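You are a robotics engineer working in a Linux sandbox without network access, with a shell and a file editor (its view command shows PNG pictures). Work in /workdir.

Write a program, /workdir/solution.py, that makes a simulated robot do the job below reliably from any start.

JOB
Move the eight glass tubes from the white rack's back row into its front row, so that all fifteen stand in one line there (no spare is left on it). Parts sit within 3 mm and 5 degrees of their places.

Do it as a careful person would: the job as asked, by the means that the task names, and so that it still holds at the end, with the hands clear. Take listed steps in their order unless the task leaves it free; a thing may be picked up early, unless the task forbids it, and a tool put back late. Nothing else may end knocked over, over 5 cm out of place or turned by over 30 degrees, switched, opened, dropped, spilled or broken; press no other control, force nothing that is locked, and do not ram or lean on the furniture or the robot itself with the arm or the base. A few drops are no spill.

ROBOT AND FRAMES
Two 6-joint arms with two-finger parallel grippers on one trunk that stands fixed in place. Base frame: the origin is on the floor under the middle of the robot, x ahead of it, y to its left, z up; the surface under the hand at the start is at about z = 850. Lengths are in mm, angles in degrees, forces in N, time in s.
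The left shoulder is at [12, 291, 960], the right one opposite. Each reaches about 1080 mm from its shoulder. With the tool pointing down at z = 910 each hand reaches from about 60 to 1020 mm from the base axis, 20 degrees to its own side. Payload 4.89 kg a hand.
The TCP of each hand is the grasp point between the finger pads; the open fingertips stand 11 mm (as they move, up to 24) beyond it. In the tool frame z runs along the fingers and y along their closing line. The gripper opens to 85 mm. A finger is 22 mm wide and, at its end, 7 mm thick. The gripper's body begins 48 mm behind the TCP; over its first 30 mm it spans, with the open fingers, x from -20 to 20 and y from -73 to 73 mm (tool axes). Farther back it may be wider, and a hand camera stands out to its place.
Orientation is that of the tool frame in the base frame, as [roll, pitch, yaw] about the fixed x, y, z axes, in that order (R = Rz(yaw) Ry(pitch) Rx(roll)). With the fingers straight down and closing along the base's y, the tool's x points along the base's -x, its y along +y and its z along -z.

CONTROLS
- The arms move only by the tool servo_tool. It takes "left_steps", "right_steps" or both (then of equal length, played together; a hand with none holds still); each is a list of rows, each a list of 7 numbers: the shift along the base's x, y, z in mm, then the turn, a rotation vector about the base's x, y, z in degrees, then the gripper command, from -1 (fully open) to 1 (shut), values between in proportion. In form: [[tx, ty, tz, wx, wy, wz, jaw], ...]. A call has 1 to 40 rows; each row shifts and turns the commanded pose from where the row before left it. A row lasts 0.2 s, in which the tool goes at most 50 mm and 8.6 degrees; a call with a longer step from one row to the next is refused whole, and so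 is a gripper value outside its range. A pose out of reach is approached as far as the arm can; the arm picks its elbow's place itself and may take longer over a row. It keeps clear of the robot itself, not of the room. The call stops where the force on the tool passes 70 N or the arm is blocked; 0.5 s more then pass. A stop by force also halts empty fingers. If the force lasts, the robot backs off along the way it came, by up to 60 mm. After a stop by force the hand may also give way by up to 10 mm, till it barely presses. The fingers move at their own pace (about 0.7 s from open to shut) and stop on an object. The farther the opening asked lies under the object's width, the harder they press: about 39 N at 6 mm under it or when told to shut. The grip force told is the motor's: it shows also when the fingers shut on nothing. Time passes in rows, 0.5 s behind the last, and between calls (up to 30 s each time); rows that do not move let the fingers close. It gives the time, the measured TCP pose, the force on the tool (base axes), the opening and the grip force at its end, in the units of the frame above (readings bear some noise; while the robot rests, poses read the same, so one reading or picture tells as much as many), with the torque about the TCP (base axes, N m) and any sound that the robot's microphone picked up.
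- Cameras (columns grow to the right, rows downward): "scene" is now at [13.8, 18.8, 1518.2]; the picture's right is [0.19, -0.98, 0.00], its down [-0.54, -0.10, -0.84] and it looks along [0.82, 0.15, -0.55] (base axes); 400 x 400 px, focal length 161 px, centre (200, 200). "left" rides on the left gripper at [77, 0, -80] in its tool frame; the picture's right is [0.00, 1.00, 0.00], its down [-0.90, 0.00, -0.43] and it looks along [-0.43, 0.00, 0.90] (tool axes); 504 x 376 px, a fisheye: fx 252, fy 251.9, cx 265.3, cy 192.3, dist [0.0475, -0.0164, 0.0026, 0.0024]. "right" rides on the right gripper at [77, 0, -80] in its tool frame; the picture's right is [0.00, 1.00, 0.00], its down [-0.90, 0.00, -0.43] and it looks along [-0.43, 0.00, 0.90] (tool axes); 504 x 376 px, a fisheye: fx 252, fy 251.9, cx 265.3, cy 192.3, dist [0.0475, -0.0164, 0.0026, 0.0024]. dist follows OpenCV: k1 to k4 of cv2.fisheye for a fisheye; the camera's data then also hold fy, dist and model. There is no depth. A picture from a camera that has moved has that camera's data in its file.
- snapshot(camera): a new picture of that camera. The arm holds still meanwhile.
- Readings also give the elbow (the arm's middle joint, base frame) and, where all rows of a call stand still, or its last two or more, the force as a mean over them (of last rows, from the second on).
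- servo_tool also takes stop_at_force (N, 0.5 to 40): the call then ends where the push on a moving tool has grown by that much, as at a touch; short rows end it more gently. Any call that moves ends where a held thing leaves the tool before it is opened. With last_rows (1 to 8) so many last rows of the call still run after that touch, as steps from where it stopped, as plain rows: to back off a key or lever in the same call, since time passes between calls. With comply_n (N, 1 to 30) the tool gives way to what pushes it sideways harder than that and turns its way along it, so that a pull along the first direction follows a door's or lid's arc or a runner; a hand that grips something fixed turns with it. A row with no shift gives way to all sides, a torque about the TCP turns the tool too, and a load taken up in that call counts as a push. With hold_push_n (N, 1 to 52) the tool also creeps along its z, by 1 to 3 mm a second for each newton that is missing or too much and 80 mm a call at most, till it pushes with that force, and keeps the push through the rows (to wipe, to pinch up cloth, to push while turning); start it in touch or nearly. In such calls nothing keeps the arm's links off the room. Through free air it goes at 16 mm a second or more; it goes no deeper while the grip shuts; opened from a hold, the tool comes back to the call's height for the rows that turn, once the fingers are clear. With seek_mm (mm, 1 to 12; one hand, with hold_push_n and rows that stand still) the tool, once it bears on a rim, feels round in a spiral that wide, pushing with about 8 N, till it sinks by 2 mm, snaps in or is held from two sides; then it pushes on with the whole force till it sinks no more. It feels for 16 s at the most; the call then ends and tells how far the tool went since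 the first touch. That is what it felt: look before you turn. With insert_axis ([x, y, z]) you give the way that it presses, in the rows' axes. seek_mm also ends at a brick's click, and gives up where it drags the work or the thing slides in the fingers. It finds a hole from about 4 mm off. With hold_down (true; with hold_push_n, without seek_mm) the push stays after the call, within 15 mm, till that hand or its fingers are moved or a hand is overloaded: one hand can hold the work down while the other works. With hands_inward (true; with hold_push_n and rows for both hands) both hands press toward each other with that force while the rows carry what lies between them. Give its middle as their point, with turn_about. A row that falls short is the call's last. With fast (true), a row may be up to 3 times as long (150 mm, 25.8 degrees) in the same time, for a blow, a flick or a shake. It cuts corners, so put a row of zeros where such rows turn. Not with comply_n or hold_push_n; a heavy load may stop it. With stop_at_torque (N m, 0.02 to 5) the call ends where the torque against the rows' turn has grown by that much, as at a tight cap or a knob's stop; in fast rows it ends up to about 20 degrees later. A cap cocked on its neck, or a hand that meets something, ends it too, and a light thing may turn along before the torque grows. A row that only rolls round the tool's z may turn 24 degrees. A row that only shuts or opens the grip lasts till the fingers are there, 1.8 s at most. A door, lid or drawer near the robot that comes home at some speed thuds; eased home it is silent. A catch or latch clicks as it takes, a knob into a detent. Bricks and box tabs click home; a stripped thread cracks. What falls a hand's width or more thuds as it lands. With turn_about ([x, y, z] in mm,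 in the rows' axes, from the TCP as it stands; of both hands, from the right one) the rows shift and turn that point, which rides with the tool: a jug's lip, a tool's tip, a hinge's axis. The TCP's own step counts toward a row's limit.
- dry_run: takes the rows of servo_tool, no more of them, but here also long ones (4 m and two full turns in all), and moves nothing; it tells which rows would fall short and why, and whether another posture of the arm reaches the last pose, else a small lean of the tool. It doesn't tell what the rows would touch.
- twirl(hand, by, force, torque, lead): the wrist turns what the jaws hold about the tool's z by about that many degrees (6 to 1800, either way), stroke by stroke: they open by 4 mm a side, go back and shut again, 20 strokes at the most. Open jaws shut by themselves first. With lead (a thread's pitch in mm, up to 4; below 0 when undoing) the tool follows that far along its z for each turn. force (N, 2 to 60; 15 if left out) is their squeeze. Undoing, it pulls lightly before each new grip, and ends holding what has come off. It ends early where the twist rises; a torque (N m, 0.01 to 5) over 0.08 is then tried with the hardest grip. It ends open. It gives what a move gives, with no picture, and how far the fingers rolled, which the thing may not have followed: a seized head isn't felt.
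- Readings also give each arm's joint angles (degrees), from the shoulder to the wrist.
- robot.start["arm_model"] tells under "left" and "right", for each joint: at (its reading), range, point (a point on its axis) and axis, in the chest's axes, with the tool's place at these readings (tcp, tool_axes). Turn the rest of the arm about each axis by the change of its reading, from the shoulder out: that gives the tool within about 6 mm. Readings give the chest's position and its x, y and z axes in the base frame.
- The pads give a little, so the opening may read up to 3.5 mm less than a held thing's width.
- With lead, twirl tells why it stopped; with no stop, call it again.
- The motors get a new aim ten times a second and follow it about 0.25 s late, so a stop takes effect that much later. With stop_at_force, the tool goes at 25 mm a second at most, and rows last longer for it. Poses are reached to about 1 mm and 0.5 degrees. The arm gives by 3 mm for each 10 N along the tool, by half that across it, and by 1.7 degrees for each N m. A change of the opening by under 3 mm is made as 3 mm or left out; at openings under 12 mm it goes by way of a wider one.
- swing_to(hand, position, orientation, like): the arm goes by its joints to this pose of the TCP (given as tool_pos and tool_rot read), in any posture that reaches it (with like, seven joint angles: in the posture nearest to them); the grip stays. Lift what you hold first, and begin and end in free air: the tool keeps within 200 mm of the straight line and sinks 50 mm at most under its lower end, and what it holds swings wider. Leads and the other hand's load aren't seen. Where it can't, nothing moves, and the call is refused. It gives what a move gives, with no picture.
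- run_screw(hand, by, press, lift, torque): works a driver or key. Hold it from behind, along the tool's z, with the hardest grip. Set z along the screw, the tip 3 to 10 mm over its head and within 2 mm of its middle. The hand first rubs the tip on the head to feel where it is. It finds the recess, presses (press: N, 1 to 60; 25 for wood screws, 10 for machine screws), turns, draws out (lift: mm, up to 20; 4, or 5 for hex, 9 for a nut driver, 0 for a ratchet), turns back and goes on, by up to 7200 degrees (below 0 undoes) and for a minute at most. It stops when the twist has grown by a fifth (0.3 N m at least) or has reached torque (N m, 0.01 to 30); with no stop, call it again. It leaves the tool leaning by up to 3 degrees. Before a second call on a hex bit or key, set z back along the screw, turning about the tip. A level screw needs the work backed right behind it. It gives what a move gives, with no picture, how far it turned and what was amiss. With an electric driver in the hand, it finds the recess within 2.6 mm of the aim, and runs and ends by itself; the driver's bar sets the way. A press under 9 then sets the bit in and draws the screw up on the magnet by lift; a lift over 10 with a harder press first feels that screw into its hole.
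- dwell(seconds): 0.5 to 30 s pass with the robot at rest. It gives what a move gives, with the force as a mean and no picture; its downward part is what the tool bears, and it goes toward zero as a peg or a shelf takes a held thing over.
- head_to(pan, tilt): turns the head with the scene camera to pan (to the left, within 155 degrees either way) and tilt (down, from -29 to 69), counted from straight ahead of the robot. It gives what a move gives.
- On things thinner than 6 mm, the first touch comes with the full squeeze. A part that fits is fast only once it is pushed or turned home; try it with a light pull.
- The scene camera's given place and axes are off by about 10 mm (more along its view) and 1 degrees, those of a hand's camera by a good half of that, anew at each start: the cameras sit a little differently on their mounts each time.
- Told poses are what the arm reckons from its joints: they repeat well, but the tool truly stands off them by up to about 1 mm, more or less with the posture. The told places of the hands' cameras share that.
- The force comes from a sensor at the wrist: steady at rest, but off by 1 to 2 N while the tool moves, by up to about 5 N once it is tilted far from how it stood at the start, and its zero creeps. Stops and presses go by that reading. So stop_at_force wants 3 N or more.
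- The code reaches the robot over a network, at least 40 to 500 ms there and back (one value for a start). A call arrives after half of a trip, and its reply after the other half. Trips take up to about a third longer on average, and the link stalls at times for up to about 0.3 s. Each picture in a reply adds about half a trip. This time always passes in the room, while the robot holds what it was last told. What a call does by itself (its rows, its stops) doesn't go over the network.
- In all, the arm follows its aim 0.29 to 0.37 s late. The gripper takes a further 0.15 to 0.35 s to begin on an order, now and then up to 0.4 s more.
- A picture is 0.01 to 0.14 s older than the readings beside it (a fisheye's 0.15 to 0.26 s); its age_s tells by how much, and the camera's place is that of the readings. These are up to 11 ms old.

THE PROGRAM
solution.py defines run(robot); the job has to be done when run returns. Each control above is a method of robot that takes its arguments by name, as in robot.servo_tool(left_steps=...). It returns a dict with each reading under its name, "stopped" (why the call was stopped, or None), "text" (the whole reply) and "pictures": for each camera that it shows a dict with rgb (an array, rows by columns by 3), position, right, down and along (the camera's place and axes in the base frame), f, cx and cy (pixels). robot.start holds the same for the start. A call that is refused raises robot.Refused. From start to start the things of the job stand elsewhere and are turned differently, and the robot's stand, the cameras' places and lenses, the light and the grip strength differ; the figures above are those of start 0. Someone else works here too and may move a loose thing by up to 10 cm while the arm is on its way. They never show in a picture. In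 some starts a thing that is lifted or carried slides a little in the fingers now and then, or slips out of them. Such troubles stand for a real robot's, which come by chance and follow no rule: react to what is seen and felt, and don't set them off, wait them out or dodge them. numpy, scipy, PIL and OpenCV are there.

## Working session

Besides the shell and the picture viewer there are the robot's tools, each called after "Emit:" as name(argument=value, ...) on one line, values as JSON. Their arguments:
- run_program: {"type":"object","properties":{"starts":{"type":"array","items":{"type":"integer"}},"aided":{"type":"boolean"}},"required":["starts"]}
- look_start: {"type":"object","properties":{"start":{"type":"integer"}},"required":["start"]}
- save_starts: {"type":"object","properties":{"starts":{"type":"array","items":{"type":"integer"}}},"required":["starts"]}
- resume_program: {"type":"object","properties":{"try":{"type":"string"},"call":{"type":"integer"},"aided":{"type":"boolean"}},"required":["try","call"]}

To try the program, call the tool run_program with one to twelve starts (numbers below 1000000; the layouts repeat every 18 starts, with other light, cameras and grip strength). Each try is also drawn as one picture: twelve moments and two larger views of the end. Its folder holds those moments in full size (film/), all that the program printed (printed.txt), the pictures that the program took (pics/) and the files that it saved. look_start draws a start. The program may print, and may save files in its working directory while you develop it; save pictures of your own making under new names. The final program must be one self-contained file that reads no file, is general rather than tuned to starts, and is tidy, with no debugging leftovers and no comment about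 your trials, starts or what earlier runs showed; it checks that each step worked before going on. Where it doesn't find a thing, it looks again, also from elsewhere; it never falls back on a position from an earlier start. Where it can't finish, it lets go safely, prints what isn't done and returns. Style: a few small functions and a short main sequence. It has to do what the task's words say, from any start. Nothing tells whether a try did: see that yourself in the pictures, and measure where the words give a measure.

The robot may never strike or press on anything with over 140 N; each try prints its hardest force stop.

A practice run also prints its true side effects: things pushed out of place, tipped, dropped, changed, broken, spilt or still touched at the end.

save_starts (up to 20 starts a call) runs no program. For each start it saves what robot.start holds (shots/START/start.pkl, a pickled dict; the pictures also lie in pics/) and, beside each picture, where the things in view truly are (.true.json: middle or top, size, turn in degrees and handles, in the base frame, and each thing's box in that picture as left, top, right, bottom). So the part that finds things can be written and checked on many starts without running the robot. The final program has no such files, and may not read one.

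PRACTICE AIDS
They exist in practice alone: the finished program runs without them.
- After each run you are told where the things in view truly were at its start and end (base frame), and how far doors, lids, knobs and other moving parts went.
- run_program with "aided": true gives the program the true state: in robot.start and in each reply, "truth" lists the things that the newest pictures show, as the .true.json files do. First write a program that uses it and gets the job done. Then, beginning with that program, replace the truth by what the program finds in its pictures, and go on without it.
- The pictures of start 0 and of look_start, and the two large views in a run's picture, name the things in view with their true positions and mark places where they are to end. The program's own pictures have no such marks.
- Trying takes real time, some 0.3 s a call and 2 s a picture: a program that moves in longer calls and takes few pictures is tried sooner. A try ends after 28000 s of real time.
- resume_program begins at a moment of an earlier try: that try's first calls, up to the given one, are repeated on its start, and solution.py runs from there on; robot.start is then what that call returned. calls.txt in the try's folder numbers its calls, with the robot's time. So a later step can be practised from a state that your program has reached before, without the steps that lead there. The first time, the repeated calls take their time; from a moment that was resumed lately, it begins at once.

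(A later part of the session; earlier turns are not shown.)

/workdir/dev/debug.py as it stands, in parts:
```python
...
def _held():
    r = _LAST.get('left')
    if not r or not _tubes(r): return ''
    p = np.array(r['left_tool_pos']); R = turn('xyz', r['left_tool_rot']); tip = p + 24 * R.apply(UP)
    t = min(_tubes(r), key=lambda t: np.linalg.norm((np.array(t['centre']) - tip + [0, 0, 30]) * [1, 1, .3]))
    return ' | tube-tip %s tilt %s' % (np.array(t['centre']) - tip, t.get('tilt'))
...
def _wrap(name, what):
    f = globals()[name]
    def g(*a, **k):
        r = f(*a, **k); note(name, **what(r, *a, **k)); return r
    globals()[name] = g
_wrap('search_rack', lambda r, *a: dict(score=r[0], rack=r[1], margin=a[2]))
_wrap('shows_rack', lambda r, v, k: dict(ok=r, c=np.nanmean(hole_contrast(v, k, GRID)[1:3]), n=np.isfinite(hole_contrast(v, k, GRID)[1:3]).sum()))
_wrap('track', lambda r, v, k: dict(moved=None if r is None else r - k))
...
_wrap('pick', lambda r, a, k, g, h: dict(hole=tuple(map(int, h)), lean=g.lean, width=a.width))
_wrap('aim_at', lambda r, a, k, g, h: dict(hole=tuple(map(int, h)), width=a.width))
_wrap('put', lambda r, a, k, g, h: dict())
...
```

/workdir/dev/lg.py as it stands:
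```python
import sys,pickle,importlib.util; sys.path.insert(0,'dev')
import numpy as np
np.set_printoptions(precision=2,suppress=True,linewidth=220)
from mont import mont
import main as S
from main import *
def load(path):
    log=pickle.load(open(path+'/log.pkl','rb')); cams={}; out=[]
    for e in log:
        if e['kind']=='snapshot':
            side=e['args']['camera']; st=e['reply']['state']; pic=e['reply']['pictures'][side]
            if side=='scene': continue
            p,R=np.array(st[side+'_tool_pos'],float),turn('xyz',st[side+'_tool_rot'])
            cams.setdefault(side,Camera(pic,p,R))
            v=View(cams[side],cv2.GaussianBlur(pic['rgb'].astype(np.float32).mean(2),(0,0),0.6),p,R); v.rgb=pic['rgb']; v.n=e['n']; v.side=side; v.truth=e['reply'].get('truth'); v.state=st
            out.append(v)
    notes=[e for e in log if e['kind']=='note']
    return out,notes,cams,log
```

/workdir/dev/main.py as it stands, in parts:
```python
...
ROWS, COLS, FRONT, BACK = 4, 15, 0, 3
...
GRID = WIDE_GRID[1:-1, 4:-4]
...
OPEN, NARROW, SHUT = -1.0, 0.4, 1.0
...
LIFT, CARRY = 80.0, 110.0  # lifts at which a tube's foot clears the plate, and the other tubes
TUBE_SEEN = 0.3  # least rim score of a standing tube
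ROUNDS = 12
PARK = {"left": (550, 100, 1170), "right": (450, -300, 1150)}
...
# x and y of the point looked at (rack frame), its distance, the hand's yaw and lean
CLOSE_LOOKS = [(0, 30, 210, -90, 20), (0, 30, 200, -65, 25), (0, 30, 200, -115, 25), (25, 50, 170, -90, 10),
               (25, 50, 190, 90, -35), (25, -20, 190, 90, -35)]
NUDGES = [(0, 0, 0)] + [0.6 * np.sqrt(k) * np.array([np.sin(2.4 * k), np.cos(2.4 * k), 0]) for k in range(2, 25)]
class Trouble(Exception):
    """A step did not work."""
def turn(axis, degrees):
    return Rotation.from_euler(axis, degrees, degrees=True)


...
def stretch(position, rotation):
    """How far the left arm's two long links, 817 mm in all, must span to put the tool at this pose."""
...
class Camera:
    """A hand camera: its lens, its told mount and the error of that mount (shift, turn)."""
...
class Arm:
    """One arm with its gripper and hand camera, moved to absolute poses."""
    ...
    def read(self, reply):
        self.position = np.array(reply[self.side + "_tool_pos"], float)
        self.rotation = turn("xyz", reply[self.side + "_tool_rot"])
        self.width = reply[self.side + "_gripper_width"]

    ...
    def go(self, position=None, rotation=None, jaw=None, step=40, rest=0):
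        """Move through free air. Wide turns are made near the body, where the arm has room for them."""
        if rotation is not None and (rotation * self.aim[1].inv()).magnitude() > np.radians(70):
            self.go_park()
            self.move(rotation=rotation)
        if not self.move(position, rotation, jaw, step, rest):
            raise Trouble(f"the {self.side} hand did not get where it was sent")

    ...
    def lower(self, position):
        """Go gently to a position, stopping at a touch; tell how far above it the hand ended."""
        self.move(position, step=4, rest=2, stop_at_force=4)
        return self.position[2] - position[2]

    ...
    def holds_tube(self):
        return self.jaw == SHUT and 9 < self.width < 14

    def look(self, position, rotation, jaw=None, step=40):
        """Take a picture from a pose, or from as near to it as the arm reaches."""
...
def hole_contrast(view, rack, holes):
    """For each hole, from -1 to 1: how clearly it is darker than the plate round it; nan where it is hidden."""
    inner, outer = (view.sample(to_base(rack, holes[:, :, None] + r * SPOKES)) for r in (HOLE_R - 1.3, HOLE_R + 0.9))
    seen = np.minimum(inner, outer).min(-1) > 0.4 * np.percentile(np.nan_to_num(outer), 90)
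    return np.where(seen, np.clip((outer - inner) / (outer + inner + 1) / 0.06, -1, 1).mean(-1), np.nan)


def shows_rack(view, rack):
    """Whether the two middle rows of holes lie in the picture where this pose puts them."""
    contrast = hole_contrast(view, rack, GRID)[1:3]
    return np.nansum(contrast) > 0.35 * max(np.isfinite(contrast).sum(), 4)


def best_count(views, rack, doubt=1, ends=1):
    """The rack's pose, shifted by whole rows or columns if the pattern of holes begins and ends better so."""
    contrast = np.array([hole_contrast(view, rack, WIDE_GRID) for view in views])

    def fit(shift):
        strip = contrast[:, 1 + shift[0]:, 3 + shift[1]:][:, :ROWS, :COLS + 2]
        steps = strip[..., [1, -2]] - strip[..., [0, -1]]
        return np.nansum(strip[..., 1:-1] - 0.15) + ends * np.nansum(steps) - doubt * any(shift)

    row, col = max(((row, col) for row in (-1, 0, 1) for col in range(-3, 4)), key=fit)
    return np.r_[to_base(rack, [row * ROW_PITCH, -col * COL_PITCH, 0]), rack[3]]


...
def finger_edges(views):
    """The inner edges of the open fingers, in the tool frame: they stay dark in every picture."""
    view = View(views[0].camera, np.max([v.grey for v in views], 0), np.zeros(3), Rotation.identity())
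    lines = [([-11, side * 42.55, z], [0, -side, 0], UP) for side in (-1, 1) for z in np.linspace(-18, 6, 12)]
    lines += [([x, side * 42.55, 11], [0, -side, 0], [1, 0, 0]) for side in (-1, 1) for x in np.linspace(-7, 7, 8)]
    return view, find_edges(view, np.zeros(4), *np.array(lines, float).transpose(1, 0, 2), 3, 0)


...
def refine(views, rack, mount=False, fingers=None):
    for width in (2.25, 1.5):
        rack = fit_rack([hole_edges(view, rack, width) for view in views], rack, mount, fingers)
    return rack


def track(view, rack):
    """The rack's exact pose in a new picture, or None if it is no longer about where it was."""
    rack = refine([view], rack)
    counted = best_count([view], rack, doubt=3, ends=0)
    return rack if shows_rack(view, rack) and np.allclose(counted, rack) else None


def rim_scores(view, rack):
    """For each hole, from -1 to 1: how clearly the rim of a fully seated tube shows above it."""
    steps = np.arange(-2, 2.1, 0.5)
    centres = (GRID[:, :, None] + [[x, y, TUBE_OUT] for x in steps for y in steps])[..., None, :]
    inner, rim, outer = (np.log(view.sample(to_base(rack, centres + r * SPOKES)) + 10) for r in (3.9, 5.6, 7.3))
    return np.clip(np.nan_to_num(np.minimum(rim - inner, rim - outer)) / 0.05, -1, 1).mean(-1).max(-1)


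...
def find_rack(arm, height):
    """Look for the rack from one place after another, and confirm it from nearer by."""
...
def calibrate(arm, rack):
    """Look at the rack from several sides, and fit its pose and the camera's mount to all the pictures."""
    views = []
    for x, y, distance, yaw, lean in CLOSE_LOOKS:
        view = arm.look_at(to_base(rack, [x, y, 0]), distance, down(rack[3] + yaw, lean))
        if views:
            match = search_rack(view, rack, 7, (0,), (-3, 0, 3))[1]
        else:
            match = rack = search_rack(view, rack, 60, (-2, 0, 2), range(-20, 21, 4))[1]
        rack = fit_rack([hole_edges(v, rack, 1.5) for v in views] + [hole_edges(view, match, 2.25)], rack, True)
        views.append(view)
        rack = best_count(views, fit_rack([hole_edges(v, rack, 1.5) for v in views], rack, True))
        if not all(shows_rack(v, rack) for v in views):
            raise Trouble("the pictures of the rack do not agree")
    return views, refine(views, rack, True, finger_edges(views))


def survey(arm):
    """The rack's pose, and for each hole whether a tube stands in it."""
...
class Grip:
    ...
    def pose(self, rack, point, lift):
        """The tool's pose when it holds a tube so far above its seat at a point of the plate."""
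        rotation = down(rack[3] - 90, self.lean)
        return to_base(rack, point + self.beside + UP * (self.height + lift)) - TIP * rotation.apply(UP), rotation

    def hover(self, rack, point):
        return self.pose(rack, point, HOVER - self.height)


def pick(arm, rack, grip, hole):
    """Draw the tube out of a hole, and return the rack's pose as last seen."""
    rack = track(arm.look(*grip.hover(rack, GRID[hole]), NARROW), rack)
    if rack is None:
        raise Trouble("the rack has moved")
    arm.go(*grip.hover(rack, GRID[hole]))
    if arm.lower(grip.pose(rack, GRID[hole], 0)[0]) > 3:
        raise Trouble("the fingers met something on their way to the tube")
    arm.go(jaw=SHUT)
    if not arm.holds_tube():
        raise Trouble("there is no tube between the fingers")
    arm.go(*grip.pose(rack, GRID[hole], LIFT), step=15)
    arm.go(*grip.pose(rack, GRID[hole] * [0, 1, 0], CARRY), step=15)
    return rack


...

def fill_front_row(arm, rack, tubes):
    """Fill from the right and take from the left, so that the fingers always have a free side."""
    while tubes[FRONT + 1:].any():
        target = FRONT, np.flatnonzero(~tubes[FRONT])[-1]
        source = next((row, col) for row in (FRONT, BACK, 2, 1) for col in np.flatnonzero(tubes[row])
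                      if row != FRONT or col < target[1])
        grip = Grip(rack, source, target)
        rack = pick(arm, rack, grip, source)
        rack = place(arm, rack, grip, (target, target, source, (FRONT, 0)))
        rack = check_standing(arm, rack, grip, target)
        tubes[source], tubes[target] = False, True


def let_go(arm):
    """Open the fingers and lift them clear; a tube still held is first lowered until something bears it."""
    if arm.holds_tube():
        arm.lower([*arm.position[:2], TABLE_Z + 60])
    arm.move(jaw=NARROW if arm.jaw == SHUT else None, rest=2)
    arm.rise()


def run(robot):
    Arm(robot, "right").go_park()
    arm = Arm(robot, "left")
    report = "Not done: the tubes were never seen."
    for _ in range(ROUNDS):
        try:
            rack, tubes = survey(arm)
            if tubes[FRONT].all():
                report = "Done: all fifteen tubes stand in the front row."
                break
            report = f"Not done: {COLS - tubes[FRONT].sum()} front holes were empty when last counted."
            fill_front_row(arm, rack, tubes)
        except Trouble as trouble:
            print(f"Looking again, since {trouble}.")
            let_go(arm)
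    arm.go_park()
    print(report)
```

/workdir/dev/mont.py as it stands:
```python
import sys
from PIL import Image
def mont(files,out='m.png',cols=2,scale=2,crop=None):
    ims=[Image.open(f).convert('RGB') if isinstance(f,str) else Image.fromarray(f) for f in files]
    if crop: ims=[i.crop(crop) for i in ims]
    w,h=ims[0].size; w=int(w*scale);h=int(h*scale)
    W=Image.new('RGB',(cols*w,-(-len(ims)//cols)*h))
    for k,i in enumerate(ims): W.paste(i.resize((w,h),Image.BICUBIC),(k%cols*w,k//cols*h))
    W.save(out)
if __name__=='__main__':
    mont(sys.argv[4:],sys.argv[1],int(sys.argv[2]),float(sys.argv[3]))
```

```bash
cd /workdir && python3 - <<'E'
import sys,glob; sys.path.insert(0,'dev')
from lg import *
for path in ['runs/011_start38','runs/011_start10','runs/014_start200','runs/014_start202','runs/014_start210']:
    log=pickle.load(open(path+'/log.pkl','rb')); M=[]
    for e in log:
        if e['kind']=='snapshot':
            st=e['reply']['state']; pic=e['reply']['pictures']['left']
            c=Camera(pic,np.array(st['left_tool_pos']),turn('xyz',st['left_tool_rot'])); M.append((c.place,c.axes))
    P=np.array([m[0] for m in M]); R=Rotation.concatenate([m[1] for m in M]); dR=(R.mean().inv()*R).as_rotvec(degrees=True)
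    print(path,'place',P.mean(0),'sd',P.std(0),'max',abs(P-P.mean(0)).max(0),'rot sd',dR.std(0),'max',abs(dR).max(0),'first',P[0]-P.mean(0),dR[0])
print([k for k in e['reply']], )
for e in log:
    if e['kind']=='snapshot': print({k:v for k,v in e['reply'].items() if k not in('pictures','state')},{k:repr(v) for k,v in e['reply']['pictures']['left'].items() if k!='rgb'}); break
E
cat runs/014_start210/pics/000_left.json
```

```text
runs/011_start38 place [ 77.18   0.61 -79.3 ] sd [0.31 0.45 0.21] max [0.78 1.42 0.48] rot sd [0.08 0.07 0.04] max [0.26 0.21 0.1 ] first [-0.16  0.32  0.05] [ 0.02  0.02 -0.04]
runs/011_start10 place [ 77.34  -0.33 -79.59] sd [0.4  0.34 0.18] max [1.34 0.99 0.62] rot sd [0.05 0.07 0.03] max [0.13 0.21 0.08] first [ 0.18 -0.25  0.19] [-0.05 -0.05  0.05]
runs/014_start200 place [ 77.62  -0.55 -79.54] sd [0.32 0.33 0.21] max [1.43 1.32 0.47] rot sd [0.03 0.04 0.02] max [0.08 0.1  0.05] first [-0.05 -0.3   0.3 ] [-0.01 -0.05 -0.02]
runs/014_start202 place [ 76.56   0.02 -79.23] sd [0.26 0.27 0.18] max [0.69 0.9  0.51] rot sd [0.06 0.03 0.04] max [0.16 0.08 0.09] first [ 0.03 -0.02 -0.2 ] [-0.03  0.01  0.01]
runs/014_start210 place [ 77.47  -0.   -79.61] sd [0.51 0.27 0.2 ] max [1.57 0.88 0.55] rot sd [0.03 0.04 0.03] max [0.08 0.1  0.07] first [ 0.07  0.   -0.02] [ 0.01  0.02 -0.01]
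['stopped', 't', 'left_tool_pos', 'left_tool_rot', 'left_wrist_force', 'left_torque', 'left_gripper_width', 'left_finger_force', 'left_joint angles', 'left_elbow', 'right_tool_pos', 'right_tool_rot', 'right_wrist_force', 'right_torque', 'right_gripper_width', 'right_finger_force', 'right_joint angles', 'right_elbow', "left joints allow a turn about the tool's z of", 'chest position', 'chest axes', 'head pan, tilt', 'pictures']
{'stopped': None, 'taken': ''} {'position': 'array([ 740. ,  230.2, 1188.1])', 'right': 'array([ 1.,  0., -0.])', 'down': 'array([ 0.  , -0.7 ,  0.71])', 'along': 'array([-0.  , -0.71, -0.7 ])', 'f': '252.0', 'cx': '265.3', 'cy': '192.3', 'fy': '251.9', 'dist': 'array([ 0.05, -0.02,  0.  ,  0.  ])', 'model': "'fisheye'", 'age_s': '0.201'}
{"position": [442.7, 210.2, 1273.2], "right": [0.0014, 1.0, 0.0007], "down": [0.9022, -0.0016, 0.4314], "along": [0.4314, -0.0, -0.9022], "f": 252.0, "cx": 265.3, "cy": 192.3, "fy": 251.9, "dist": [0.0475, -0.0164, 0.0026, 0.0024], "model": "fisheye", "age_s": 0.184}
```

```bash
cd /workdir && cat > dev/t18.py <<'E'
import sys,glob,warnings; sys.path.insert(0,'dev'); warnings.simplefilter('ignore')
from lg import *
from multiprocessing import Pool
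def one(path):
    views,notes,cams,log=load(path); cam=cams['left']
    pics={e['n']:e['reply']['pictures']['left'] for e in log if e['kind']=='snapshot'}
    sv=[e for e in notes if e['tag']=='survey']
    if not sv: return None
    sv=sv[0]; i=max(k for k,v in enumerate(views) if v.n<=sv['n0']); vs=views[i-6:i]; out=[]
    for variant in 'AB':
        if variant=='B':
            for v in views:
                p=pics[v.n]; R=Rotation.from_matrix(np.array([p[k] for k in('right','down','along')]).T)*cam.axes.inv()
                v.axes=R.as_matrix(); v.position=p['position']-R.apply(cam.place)
        cam.error=sv['error'].copy(); rack=sv['rack']
        for _ in range(2): rack=refine(vs,rack,True,finger_edges(vs))
        solo=np.array([refine([v],rack)-rack for v in vs])
        tr=[]; r=rack
        for v in views[i+1:]:
            if v.state['left_gripper_width']<40 and v.position[2]<1115: n=refine([v],r); tr.append(n-r); r=n
        out.append((np.sqrt((solo[:,:2]**2).mean()),np.mean([np.nanmean(hole_contrast(v,rack,GRID)[1:3]) for v in vs]),*np.sqrt((np.array(tr)[:,:2]**2).mean(0)),*np.median(abs(np.array(tr)[:,:2]),0)))
    return path[5:],np.array(out).ravel()
if __name__=='__main__':
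    with Pool(4) as p:
        R=[r for r in p.map(one,sorted(glob.glob(sys.argv[1]))) if r]
    for r in R: print(*r)
    print(np.mean([r[1] for r in R],0).reshape(2,-1).round(3).tolist())
E
python3 dev/t18.py 'runs/01[24]_*'
```

```text
012_start109 [0.07 0.81 0.22 0.25 0.14 0.16 0.13 0.81 0.16 0.37 0.11 0.25]
012_start110 [0.04 0.84 0.22 0.3  0.12 0.16 0.17 0.84 0.28 0.34 0.18 0.2 ]
012_start117 [0.1  0.78 0.3  0.31 0.2  0.27 0.1  0.78 0.33 0.32 0.26 0.16]
012_start118 [0.16 0.83 0.19 0.43 0.1  0.27 0.14 0.83 0.34 0.26 0.25 0.13]
012_start119 [0.06 0.84 0.19 0.21 0.12 0.14 0.11 0.84 0.26 0.33 0.21 0.28]
012_start123 [0.1  0.85 0.29 0.32 0.28 0.17 0.07 0.85 0.4  0.37 0.26 0.24]
014_start200 [0.11 0.7  0.48 0.29 0.27 0.2  0.13 0.69 0.37 0.27 0.21 0.16]
014_start202 [0.08 0.81 0.24 0.33 0.16 0.18 0.15 0.81 0.21 0.4  0.13 0.23]
014_start203 [0.13 0.78 0.25 0.3  0.14 0.19 0.14 0.78 0.23 0.21 0.16 0.14]
014_start204 [0.16 0.8  0.24 0.43 0.17 0.35 0.09 0.8  0.28 0.2  0.26 0.14]
014_start205 [0.13 0.79 0.26 0.27 0.2  0.21 0.19 0.77 0.28 0.27 0.14 0.23]
014_start206 [0.07 0.81 0.21 0.28 0.14 0.23 0.06 0.82 0.16 0.23 0.12 0.13]
014_start210 [0.12 0.85 0.28 0.29 0.19 0.14 0.15 0.84 0.28 0.35 0.11 0.27]
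014_start211 [0.17 0.79 0.2  0.19 0.14 0.13 0.11 0.79 0.33 0.23 0.17 0.18]
014_start212 [0.17 0.79 0.14 0.41 0.1  0.36 0.16 0.79 0.22 0.24 0.16 0.23]
014_start214 [0.09 0.82 0.21 0.19 0.18 0.11 0.11 0.83 0.29 0.31 0.17 0.22]
014_start216 [0.09 0.81 0.28 0.38 0.2  0.33 0.09 0.81 0.14 0.28 0.11 0.15]
[[0.108, 0.806, 0.247, 0.304, 0.167, 0.212], [0.124, 0.804, 0.268, 0.292, 0.177, 0.196]]
```

```bash
cd /workdir && python3 - <<'E'
s=open('dev/main.py').read()
a=s.index('def shows_rack('); b=s.index('def best_count(')
s=s[:a]+'''def clarity(view, rack):
    """The mean contrast of the two middle rows of holes: near 0 where the rack is not at this pose."""
    contrast = hole_contrast(view, rack, GRID)[1:3]
    return np.nansum(contrast) / max(np.isfinite(contrast).sum(), 4)


'''+s[b:]
s=s.replace("shows_rack(view, rack) and","clarity(view, rack) > RACK_SEEN and")
s=s.replace("if not all(shows_rack(v, rack) for v in views):","if clarity(view, rack) < RACK_SEEN / 3 or np.mean([clarity(v, rack) for v in views]) < RACK_SEEN:")
s=s.replace("TUBE_SEEN = 0.3  # least rim score of a standing tube\n","RACK_SEEN, TUBE_SEEN = 0.3, 0.3  # least clarity of the holes, least score of a tube's rim\n")
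s=s.replace("(0, 30, 200, -65, 25)","(0, 30, 180, -85, 35)")
open('dev/main.py','w').write(s)
d=open('dev/debug.py').read()
a=d.index("_wrap('shows_rack'"); b=d.index("\n",a)
d=d[:a]+"_wrap('clarity', lambda r, v, k: dict(c=r, closed=v.position[2] < 1120))"+d[b:]
open('dev/debug.py','w').write(d)
E
cat > dev/t19.py <<'E'
import sys,glob,warnings; sys.path.insert(0,'dev'); warnings.simplefilter('ignore')
from lg import *
from multiprocessing import Pool
def one(path):
    rng=np.random.default_rng(len(path)+int(path[-3:]))
    views,notes,cams,log=load(path)
    sv=[e for e in notes if e['tag']=='survey']
    if not sv: return []
    sv=sv[0]; cams['left'].error=sv['error']; rack=sv['rack']; out=[]
    for v in views:
        if v.n>sv['n0'] and v.state['left_gripper_width']<40 and v.position[2]<1115:
            rack=refine([v],rack)
            for _ in range(3):
                a=rng.uniform(0,7); d=rng.uniform(5,100)*np.array([np.cos(a),np.sin(a),0,0])+[0,0,0,rng.normal()*rng.choice([0,8])]
                r=refine([v],rack+d); same=np.allclose(best_count([v],r,3,0),r)
                out.append((np.linalg.norm((r-rack)[:2]),clarity(v,r),same))
    return out
if __name__=='__main__':
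    with Pool(4) as p: R=np.array(sum(p.map(one,sorted(glob.glob('runs/014_*'))),[]))
    W=R[R[:,0]>1.5]; print(len(W),'clarity pct',np.percentile(W[:,1],[50,90,95,99]))
    for t in (0.2,0.25,0.3,0.35,0.4,0.5): print(t,'accepted',((W[:,1]>t)&(W[:,2]>0)).sum())
E
python3 dev/t19.py; python3 - <<'E'
import pickle,glob,numpy as np
np.set_printoptions(precision=2,suppress=True,linewidth=200)
for p in sorted(glob.glob('/workdir/runs/01[24]_*')):
    L=[e for e in pickle.load(open(p+'/log.pkl','rb')) if e['kind']=='note']; seat=[]; hole=None; acc=[]; sv=[]
    for e in L:
        if e['tag']=='aim_at': hole=e['hole']
        if e['tag']=='rim_scores':
            if hole: seat.append(e['front'][hole[1]]); hole=None
            else: acc.append(np.r_[e['front'],e['back'],e['mid']])
        if e['tag']=='survey': m=np.sort(np.max(acc,0))[::-1]; sv.append((len(acc),float(m[14]),round(float(m[15]),2))); acc=[]
    if seat: print(p[-3:],'seat min',min(seat),'survey',sv,end=' | ')
E
```

```text
792 clarity pct [-0.    0.23  0.48  0.74]
0.2 accepted 45
0.25 accepted 33
0.3 accepted 25
0.35 accepted 21
0.4 accepted 17
0.5 accepted 12
109 seat min 0.9 survey [(4, 0.6000000238418579, 0.18), (4, 0.699999988079071, 0.2)] | 110 seat min 0.4 survey [(4, 0.699999988079071, 0.13), (4, 0.699999988079071, 0.19)] | 117 seat min 0.8 survey [(4, 0.800000011920929, 0.1), (4, 0.699999988079071, 0.2)] | 118 seat min 0.8 survey [(4, 0.800000011920929, 0.12), (4, 0.699999988079071, 0.2)] | 119 seat min 0.7 survey [(4, 0.5, 0.1), (4, 0.699999988079071, 0.2)] | 123 seat min 0.7 survey [(4, 0.699999988079071, 0.1), (4, 0.8999999761581421, 0.3)] | 200 seat min 0.4 survey [(4, 0.699999988079071, 0.13)] | 202 seat min 0.8 survey [(4, 0.699999988079071, 0.1), (4, 0.8999999761581421, 0.17)] | 203 seat min 0.9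 survey [(4, 0.4000000059604645, 0.1), (4, 0.699999988079071, 0.1)] | 204 seat min 0.9 survey [(4, 0.699999988079071, 0.1), (4, 0.699999988079071, 0.2)] | 205 seat min 0.8 survey [(4, 0.800000011920929, 0.1), (4, 0.800000011920929, 0.1)] | 206 seat min 0.7 survey [(4, 0.4000000059604645, 0.1), (4, 0.699999988079071, 0.2)] | 210 seat min 0.9 survey [(4, 0.699999988079071, 0.14), (4, 0.800000011920929, 0.2)] | 211 seat min 0.7 survey [(4, 0.699999988079071, 0.2), (4, 0.800000011920929, 0.1)] | 212 seat min 1.0 survey [(4, 0.6000000238418579, 0.1), (4, 0.699999988079071, 0.2)] | 214 seat min 0.6 survey [(4, 0.699999988079071, 0.2), (4, 0.699999988079071, 0.2)] | 216 seat min 0.6 survey [(4, 0.800000011920929, 0.1), (4, 0.699999988079071, 0.1)] | 
```

```bash
cd /workdir && python3 - <<'E'
s=open('dev/main.py').read()
def cut(s,a,b,new):
    i=s.index(a); j=s.index(b,i) if b else len(s); return s[:i]+new+s[j:]
s=cut(s,'def track(','def rim_scores(','''def track(view, rack):
    """The rack's exact pose in a new picture, provided that it is still about where it was."""
    rack = refine([view], rack)
    if clarity(view, rack) < RACK_SEEN or not np.allclose(best_count([view], rack, doubt=3, ends=0), rack):
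        raise Trouble("the rack is not where it was")
    return rack


''')
s=cut(s,'def pick(','def fill_front_row(','''def check_held(arm):
    if not arm.holds_tube():
        raise Trouble("there is no tube between the fingers")


def pick(arm, rack, grip, hole):
    """Draw the tube out of a hole, and return the rack's pose as last seen."""
    rack = track(arm.look(*grip.hover(rack, GRID[hole]), NARROW), rack)
    arm.go(*grip.hover(rack, GRID[hole]))
    if arm.lower(grip.pose(rack, GRID[hole], 0)[0]) > 3:
        raise Trouble("the fingers met something on their way to the tube")
    arm.go(jaw=SHUT)
    check_held(arm)
    arm.go(*grip.pose(rack, GRID[hole], LIFT), step=15)
    check_held(arm)
    return rack


def put(arm, rack, grip, hole):
    """Slide the held tube into a hole and let go; where its foot catches, back off and try beside."""
    gap = CARRY
    for nudge in NUDGES:
        arm.go(*grip.pose(rack, GRID[hole] + nudge, min(gap + 3, CARRY)), step=3, rest=1)
        check_held(arm)
        gap = arm.lower(grip.pose(rack, GRID[hole] + nudge, 0.5)[0])
        if gap < 12:
            arm.go(jaw=NARROW, rest=1)
            arm.go(*grip.hover(rack, GRID[hole]), step=15)
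            return
    raise Trouble("the tube does not go in")


def place(arm, rack, grip, source, target):
    """Put the held tube into the target hole, else back or into the hole nearest the arm; return the rack's pose."""
    for attempt, hole in enumerate((target, target, target, source, (FRONT, 0))):
        try:
            if attempt == 0:
                arm.go(*grip.pose(rack, GRID[source] * [0, 1, 0], CARRY), step=15)
            else:
                view, rack = find_rack(arm, rack[2])
                rack = best_count([view], refine([view], rack))
            rack = track(arm.look(*grip.pose(rack, GRID[hole], CARRY), step=25), rack)
            put(arm, rack, grip, hole)
            return rack
        except Trouble as trouble:
            check_held(arm)
            print(f"Aiming again, since {trouble}.")
    raise Trouble("the tube goes into no hole")


def check_standing(arm, rack, grip, hole):
    """From over the back row, see that a tube stands fully seated in a front hole; return the rack's pose."""
    view = arm.look(*grip.hover(rack, GRID[BACK, hole[1]]))
    rack = track(view, rack)
    if rim_scores(view, rack)[hole] < TUBE_SEEN:
        raise Trouble("the tube is not seen in its hole")
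    return rack


''')
s=s.replace("place(arm, rack, grip, (target, target, source, (FRONT, 0)))","place(arm, rack, grip, source, target)")
s=cut(s,'def run(robot)',None,'''def run(robot):
    Arm(robot, "right").park()
    arm, tubes = Arm(robot, "left"), np.zeros((ROWS, COLS), bool)
    for _ in range(ROUNDS):
        try:
            rack, tubes = survey(arm)
            if tubes[FRONT].all():
                print("Done: all fifteen tubes stand in the front row.")
                break
            fill_front_row(arm, rack, tubes)
        except Trouble as trouble:
            print(f"Looking again, since {trouble}.")
            let_go(arm)
    else:
        print(f"Not finished: {tubes[FRONT].sum()} of the fifteen tubes were last seen in the front row.")
    arm.park()
''')
s=s.replace("go_park","park")
open('dev/main.py','w').write(s)
d=open('dev/debug.py').read()
a=d.index("_wrap('aim_at'"); b=d.index("\n",a)
d=d[:a]+"_wrap('place', lambda r, a, k, g, s, h: dict(hole=tuple(map(int, h))))"+d[b:]
open('dev/debug.py','w').write(d)
E
cat > dev/inject.py <<'E'

# ---- fault injection: wrong beliefs about the rack's pose, a tube gripped too high, a target that takes no tube
_N = dict(pick=0, place=0, put=0)
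_AIM = {1: (-30, 22, 0, 4), 3: (-21.66, 0, 0, 0), 4: (-60, 70, 0, 15), 6: (3, -4, 0, 0), 7: (-5, -50, 0, -10)}
_PICK = {2: (40, 50, 0, 0), 8: (4, 3, 0, 2)}
_pick0, _place0, _put0 = pick, place, put
def pick(arm, rack, grip, hole):
    _N['pick'] += 1
    if _N['pick'] in _PICK: rack = rack + _PICK[_N['pick']]; print('inject pick', _PICK[_N['pick']])
    if _N['pick'] == 4:
        grip.height += 8; r = _pick0(arm, rack, grip, hole); grip.height -= 8; print('inject slide'); return r
    return _pick0(arm, rack, grip, hole)
def place(arm, rack, grip, source, target):
    _N['place'] += 1
    arm.go(*grip.pose(rack, GRID[source] * [0, 1, 0], CARRY), step=15)
    d = _AIM.get(_N['place'], (0, 0, 0, 0)); r = _place0(arm, rack + d, grip, source, target)
    if any(d): print('inject aim', d, 'found off by', r - rack)
    return r
def put(arm, rack, grip, hole):
    if _N['place'] == 5 and hole[0] == FRONT and _N['put'] < 3:
        _N['put'] += 1; print('inject miss'); rack = rack + [10.8, 7.6, 0, 0]
    return _put0(arm, rack, grip, hole)
E
cat dev/main.py dev/debug.py dev/inject.py > solution.py && python3 -c "import solution" && python3 - <<'E'
import pickle,glob,numpy as np
g=[];w=[]
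for p in sorted(glob.glob('/workdir/runs/01[24]_*')):
    for e in pickle.load(open(p+'/log.pkl','rb')):
        if e['kind']=='note' and e['tag']=='lower' and e['held']: g.append(e['gap']); w.append(e['width'])
g=np.array(g); print(len(g),'seated gaps',g[g<30].min(),g[g<30].max(),'caught',np.sort(g[g>30]).round(0),'widths',min(w),max(w))
E
```

```text
182 seated gaps -0.4691483861462302 23.650603536042468 caught [57. 57. 57. 58. 58. 58. 58. 59. 59. 59. 59. 59. 59. 59. 59. 59. 59. 59.
 59. 59. 59. 59. 59. 59. 59. 59. 59. 59. 59. 59. 59. 59. 59. 59. 59. 59.
 59. 60. 60. 60. 60. 60. 60. 60. 60.] widths 11.5 11.8
```

Emit:
run_program(starts=[200,201,117], aided=true)

```text
start 200: the program ran to its end; ended at 1306 s after 814 calls; force stops 0; side effects: none; picture: runs/015_start200/film.png
truly, at the start (base frame, mm): glass test tube middle [847.0, 6.0, 937.0], turned -90.0 degrees; glass test tube middle [847.0, -9.0, 937.0], turned -90.0 degrees; glass test tube middle [847.0, -24.0, 937.0], turned -90.0 degrees; glass test tube middle [847.0, -39.0, 937.0], turned -90.0 degrees; glass test tube middle [782.0, -115.0, 937.0], turned -90.0 degrees; glass test tube middle [782.0, -131.0, 937.0], turned -90.0 degrees; glass test tube middle [782.0, -146.0, 937.0], turned -90.0 degrees; glass test tube middle [782.0, -161.0, 937.0], turned -90.0 degrees; glass test tube middle [782.0, -176.0, 937.0], turned -90.0 degrees; glass test tube middle [782.0, -192.0, 937.0], turned -90.0 degrees; glass test tube middle [782.0, -206.0, 937.0], turned -90.0 degrees; glass test tube middle [846.0, 368.0, 905.0], turned -64.0 degrees; tube stopper middle [812.0, 381.0, 957.0], turned -64.0 degrees; tube stopper middle [801.0, 405.0, 957.0], turned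 -64.0 degrees; tube stopper middle [789.0, 428.0, 957.0], turned -64.0 degrees; blank tube middle [846.0, 311.0, 905.0], turned -64.0 degrees
truly, at the end (base frame, mm): glass test tube middle [781.0, -104.0, 937.0], turned -88.0 degrees; glass test tube middle [812.0, -18.0, 966.0], turned -155.0 degrees; glass test tube middle [826.0, -33.0, 964.0], turned -5.0 degrees; glass test tube middle [781.0, -89.0, 937.0], turned -90.0 degrees; glass test tube middle [781.0, -73.0, 937.0], turned -90.0 degrees; glass test tube middle [781.0, -58.0, 937.0], turned -90.0 degrees; glass test tube middle [781.0, -43.0, 937.0], turned -89.0 degrees; glass test tube middle [781.0, -28.0, 937.0], turned -89.0 degrees; glass test tube middle [782.0, -120.0, 937.0], turned -90.0 degrees; glass test tube middle [782.0, -135.0, 937.0], turned -90.0 degrees; glass test tube middle [782.0, -150.0, 937.0], turned -90.0 degrees; glass test tube middle [783.0, -164.0, 937.0], turned -90.0 degrees; glass test tube middle [783.0, -179.0, 937.0], turned -90.0 degrees; glass test tube middle [781.0, -196.0, 937.0], turned -90.0 degrees; glass test tube middle [783.0, -211.0, 937.0], turned -90.0 degrees; glass test tube middle [823.0, 415.0, 905.0], turned -64.0 degrees
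Aiming again, since the rack is not where it was.
inject aim (-30, 22, 0, 4) found off by [ 0.86 14.54  0.    0.05]
inject pick (40, 50, 0, 0)
Looking again, since the rack is not where it was.
REACH 54
REACH 56
inject slide
Aiming again, since the rack is not where it was.
inject aim (-21.66, 0, 0, 0) found off by [-0.2  15.23  0.   -0.01]
Looking again, since there is no tube between the fingers.
REACH 177
Looking again, since the left hand did not get where it was sent.
inject miss
Aiming again, since the tube does not go in.
inject miss
Aiming again, since the tube does not go in.
inject miss
Aiming again, since the tube does not go in.
Looking again, since the tube is not seen in its hole.
REACH 395
REACH 397
inject pick (4, 3, 0, 2)
Aiming again, since the rack is not where it was.
inject aim (3, -4, 0, 0) found off by [-1.11 14.2   0.   -0.97]
Looking again, since there is no tube between the fingers.
REACH 457
REACH 493
Aiming again, since the left hand did not get where it was sent.
inject aim (-5, -50, 0, -10) found off by [-0.07 15.1   0.   -0.02]
Looking again, since there is no tube between the fingers.
REACH 523
REACH 554
Looking again, since the left hand did not get where it was sent.
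Looking again, since the fingers met something on their way to the tube.
Looking again, since the fingers met something on their way to the tube.
Looking again, since the fingers met something on their way to the tube.
Looking again, since the fingers met something on their way to the tube.
Looking again, since the fingers met something on their way to the tube.
Not finished: 13 of the fifteen tubes were last seen in the front row.
pushes [1, 1, 12, 76, 5, 6, 2, 4, 1, 1, 1] leans [25, 25, 25, 20, 25, 25, 20, 20, 30, 30, 35, 35, 40] troubles 19

start 201: the program ran to its end; ended at 762 s after 512 calls; force stops 0; side effects: none; picture: runs/015_start201/film.png
truly, at the start (base frame, mm): glass test tube middle [747.0, 106.0, 937.0], turned -90.0 degrees; glass test tube middle [747.0, 91.0, 937.0], turned -90.0 degrees; glass test tube middle [747.0, 76.0, 937.0], turned -90.0 degrees; glass test tube middle [747.0, 61.0, 937.0], turned -90.0 degrees; glass test tube middle [747.0, 46.0, 937.0], turned -90.0 degrees; glass test tube middle [747.0, 30.0, 937.0], turned -90.0 degrees; glass test tube middle [682.0, -15.0, 937.0], turned -90.0 degrees; glass test tube middle [682.0, -31.0, 937.0], turned -90.0 degrees; glass test tube middle [682.0, -46.0, 937.0], turned -90.0 degrees; glass test tube middle [682.0, -61.0, 937.0], turned -90.0 degrees; glass test tube middle [682.0, -76.0, 937.0], turned -90.0 degrees; glass test tube middle [682.0, -92.0, 937.0], turned -90.0 degrees; glass test tube middle [682.0, -106.0, 937.0], turned -90.0 degrees; glass test tube middle [783.0, 528.0, 905.0], turned -92.0 degrees; glass test tube middle [781.0, 476.0, 905.0], turned -92.0 degrees; white test tube rack middle [714.0, 9.0, 908.0], turned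 -90.0 degrees
truly, at the end (base frame, mm): glass test tube middle [680.0, 0.0, 937.0], turned -89.0 degrees; glass test tube middle [680.0, 15.0, 937.0], turned -89.0 degrees; glass test tube middle [679.0, 30.0, 937.0], turned -88.0 degrees; glass test tube middle [679.0, 44.0, 937.0], turned -88.0 degrees; glass test tube middle [680.0, 60.0, 937.0], turned -89.0 degrees; glass test tube middle [678.0, 76.0, 937.0], turned -89.0 degrees; glass test tube middle [678.0, 91.0, 937.0], turned -89.0 degrees; glass test tube middle [678.0, 106.0, 937.0], turned -90.0 degrees; glass test tube middle [681.0, -15.0, 937.0], turned -89.0 degrees; glass test tube middle [681.0, -31.0, 937.0], turned -89.0 degrees; glass test tube middle [681.0, -46.0, 937.0], turned -89.0 degrees; glass test tube middle [681.0, -61.0, 937.0], turned -89.0 degrees; glass test tube middle [681.0, -76.0, 937.0], turned -89.0 degrees; glass test tube middle [682.0, -92.0, 937.0], turned -89.0 degrees; glass test tube middle [682.0, -107.0, 937.0], turned -89.0 degrees; glass test tube middle [783.0, 528.0, 905.0], turned -92.0 degrees
Aiming again, since the rack is not where it was.
inject aim (-30, 22, 0, 4) found off by [-0.04  0.07  0.    0.13]
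inject pick (40, 50, 0, 0)
Looking again, since the rack is not where it was.
inject slide
Aiming again, since the rack is not where it was.
inject aim (-21.66, 0, 0, 0) found off by [0.18 0.02 0.   0.14]
Aiming again, since the rack is not where it was.
inject aim (-60, 70, 0, 15) found off by [-0.19 -0.12  0.    0.12]
inject miss
Aiming again, since the tube does not go in.
inject miss
Aiming again, since the tube does not go in.
inject miss
Aiming again, since the tube does not go in.
Looking again, since the tube is not seen in its hole.
Aiming again, since the rack is not where it was.
inject aim (3, -4, 0, 0) found off by [-0.56 15.09  0.    0.13]
inject pick (4, 3, 0, 2)
Looking again, since the rack is not where it was.
Aiming again, since the rack is not where it was.
inject aim (-5, -50, 0, -10) found off by [-0.31  0.01  0.   -0.03]
Done: all fifteen tubes stand in the front row.
pushes [1, 2, 1, 1, 74, 1, 1, 1, 1, 4] leans [10, 10, 10, 10, 10, 10, 10, 10, 10, 10] troubles 11

start 117: the program ran to its end; ended at 840 s after 478 calls; force stops 0; side effects: none; picture: runs/015_start117/film.png
truly, at the start (base frame, mm): glass test tube middle [847.0, 206.0, 937.0], turned -90.0 degrees; glass test tube middle [847.0, 191.0, 937.0], turned -90.0 degrees; glass test tube middle [847.0, 176.0, 937.0], turned -90.0 degrees; glass test tube middle [847.0, 161.0, 937.0], turned -90.0 degrees; glass test tube middle [782.0, 85.0, 937.0], turned -90.0 degrees; glass test tube middle [782.0, 69.0, 937.0], turned -90.0 degrees; glass test tube middle [782.0, 54.0, 937.0], turned -90.0 degrees; glass test tube middle [782.0, 39.0, 937.0], turned -90.0 degrees; glass test tube middle [782.0, 24.0, 937.0], turned -90.0 degrees; glass test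 tube middle [782.0, 8.0, 937.0], turned -90.0 degrees; glass test tube middle [783.0, -6.0, 937.0], turned -90.0 degrees; glass test tube middle [877.0, 578.0, 905.0], turned -88.0 degrees
truly, at the end (base frame, mm): glass test tube middle [781.0, 99.0, 937.0], turned -90.0 degrees; glass test tube middle [781.0, 115.0, 937.0], turned -90.0 degrees; glass test tube middle [782.0, 129.0, 937.0], turned -90.0 degrees; glass test tube middle [782.0, 145.0, 937.0], turned -88.0 degrees; glass test tube middle [781.0, 161.0, 937.0], turned -90.0 degrees; glass test tube middle [781.0, 176.0, 937.0], turned -89.0 degrees; glass test tube middle [781.0, 191.0, 937.0], turned -89.0 degrees; glass test tube middle [781.0, 206.0, 937.0], turned -90.0 degrees; glass test tube middle [782.0, 85.0, 937.0], turned -90.0 degrees; glass test tube middle [782.0, 69.0, 937.0], turned -90.0 degrees; glass test tube middle [782.0, 54.0, 937.0], turned -90.0 degrees; glass test tube middle [782.0, 39.0, 937.0], turned -90.0 degrees; glass test tube middle [782.0, 24.0, 937.0], turned -90.0 degrees; glass test tube middle [782.0, 9.0, 937.0], turned -90.0 degrees; glass test tube middle [782.0, -7.0, 937.0], turned -90.0 degrees; glass test tube middle [875.0, 630.0, 905.0], turned -88.0 degrees
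Aiming again, since the rack is not where it was.
inject aim (-30, 22, 0, 4) found off by [ 0.18 -0.34  0.   -0.05]
inject pick (40, 50, 0, 0)
Looking again, since the rack is not where it was.
inject slide
Aiming again, since the rack is not where it was.
inject aim (-21.66, 0, 0, 0) found off by [-0.16 -0.36  0.   -0.11]
Aiming again, since the rack is not where it was.
inject aim (-60, 70, 0, 15) found off by [0.08 0.08 0.   0.08]
inject miss
Aiming again, since the tube does not go in.
inject miss
Aiming again, since the tube does not go in.
inject miss
Aiming again, since the tube does not go in.
Looking again, since the tube is not seen in its hole.
Aiming again, since the rack is not where it was.
inject aim (3, -4, 0, 0) found off by [0.12 0.04 0.   0.03]
inject pick (4, 3, 0, 2)
Looking again, since the rack is not where it was.
Aiming again, since the rack is not where it was.
inject aim (-5, -50, 0, -10) found off by [-0.25 -0.02  0.    0.04]
Done: all fifteen tubes stand in the front row.
pushes [1, 1, 1, 1, 73, 1, 1, 1, 1] leans [10, 10, 10, 10, 10, 10, 10, 10, 10] troubles 11
```

```bash
cd /workdir && grep -E "search_rack|track" runs/015_start200/notes.txt | sed -n '9,13p' | cut -c1-120; python3 - <<'E'
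import sys; sys.path.insert(0,'dev')
from lg import *
log=pickle.load(open('runs/015_start200/log.pkl','rb'))
for e in log:
    if e['kind']=='servo_tool' and (176<=e['n']<=180 or 549<=e['n']<=557):
        r=e['reply']; rows=np.array(e['args']['left_steps'])
        print(e['n'],rows[:,:3].sum(0),r['left_tool_pos'],r['left_tool_rot'][1],r['left_gripper_width'],[v[-40:] for k,v in r.items() if 'reach' in k],round(stretch(np.array(r['left_tool_pos']),turn('xyz',r['left_tool_rot']))))
    if e['kind']=='note' and e['tag'] in('survey',) : print('   survey',e['n0'],e['rack'])
E
```

```text
[29] track moved=[-0.28  0.74  0.   -0.02] 
[40] search_rack score=0.1 rack=[811.   -88.   952.57   0.  ] margin=220 
[42] search_rack score=0.12 rack=[812.   -56.   952.57   0.  ] margin=60 
[44] track moved=[ 0.71 -0.56  0.   -0.11] 
[50] track moved=[-0.45  0.31  0.   -0.04] 
   survey 27 [ 812.89 -101.76  952.57   -0.18]
   survey 78 [ 813.02 -101.82  952.64    0.08]
   survey 170 [ 812.6  -102.9   952.71   -0.08]
176 [-0.05 -0.12 79.82] [780.4, -63.4, 1066.5] 20.0 11.6 [] 784
177 [32.51 -0.06 29.76] [809.4, -63.0, 1094.1] 20.0 11.6 ['ulder); short by 4.0 mm and 0.0 degrees)'] 817
178 [   0.      0.   -156.68] [809.4, -62.9, 1052.0] 20.0 11.6 [] 800
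179 [0. 0. 0.] [809.4, -62.9, 1052.0] 20.0 25.7 [] 800
180 [ 0.  0. 51.] [807.6, -62.5, 1101.8] 20.5 25.7 [] 816
   survey 208 [ 812.47 -103.24  952.82   -0.12]
   survey 419 [ 812.72 -102.76  952.57   -0.08]
   survey 485 [ 812.82 -103.13  952.44    0.06]
   survey 547 [ 813.32 -103.96  952.33    0.07]
550 [ 0.37  0.07 -0.06] [781.1, -64.2, 1029.8] 19.9 26.0 [] 770
551 [ -0.15   0.12 -44.2 ] [780.8, -63.8, 984.9] 20.0 26.0 [] 754
552 [0. 0. 0.] [780.8, -63.8, 985.0] 20.0 11.6 [] 754
553 [ 0.01 -0.12 80.51] [781.0, -63.5, 1065.2] 20.1 11.6 [] 784
554 [32.39 -0.26 30.22] [809.8, -63.1, 1092.3] 20.1 11.6 ['ulder); short by 5.0 mm and 0.0 degrees)'] 817
555 [   0.      0.   -158.52] [808.7, -63.2, 1050.7] 20.0 11.6 [] 800
556 [0. 0. 0.] [809.5, -63.4, 1050.7] 20.0 25.7 [] 800
557 [ 0.   0.  52.3] [807.3, -62.8, 1101.9] 20.2 25.7 [] 817
   survey 585 [ 813.26 -103.92  952.23    0.14]
   survey 619 [ 813.21 -103.83  952.55   -0.07]
   survey 653 [ 813.2  -103.68  952.7    -0.17]
   survey 687 [ 813.22 -103.85  952.56   -0.17]
   survey 721 [ 813.29 -103.6   952.64   -0.18]
```

```bash
cd /workdir && python3 - <<'E'
import sys; sys.path.insert(0,'dev')
from lg import *
views,notes,cams,log=load('runs/015_start200')
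cv2.imwrite('m.png',np.hstack([v.rgb for v in views if v.n in (40,42,44)])[...,::-1])
E
```

```text
(no output)
```

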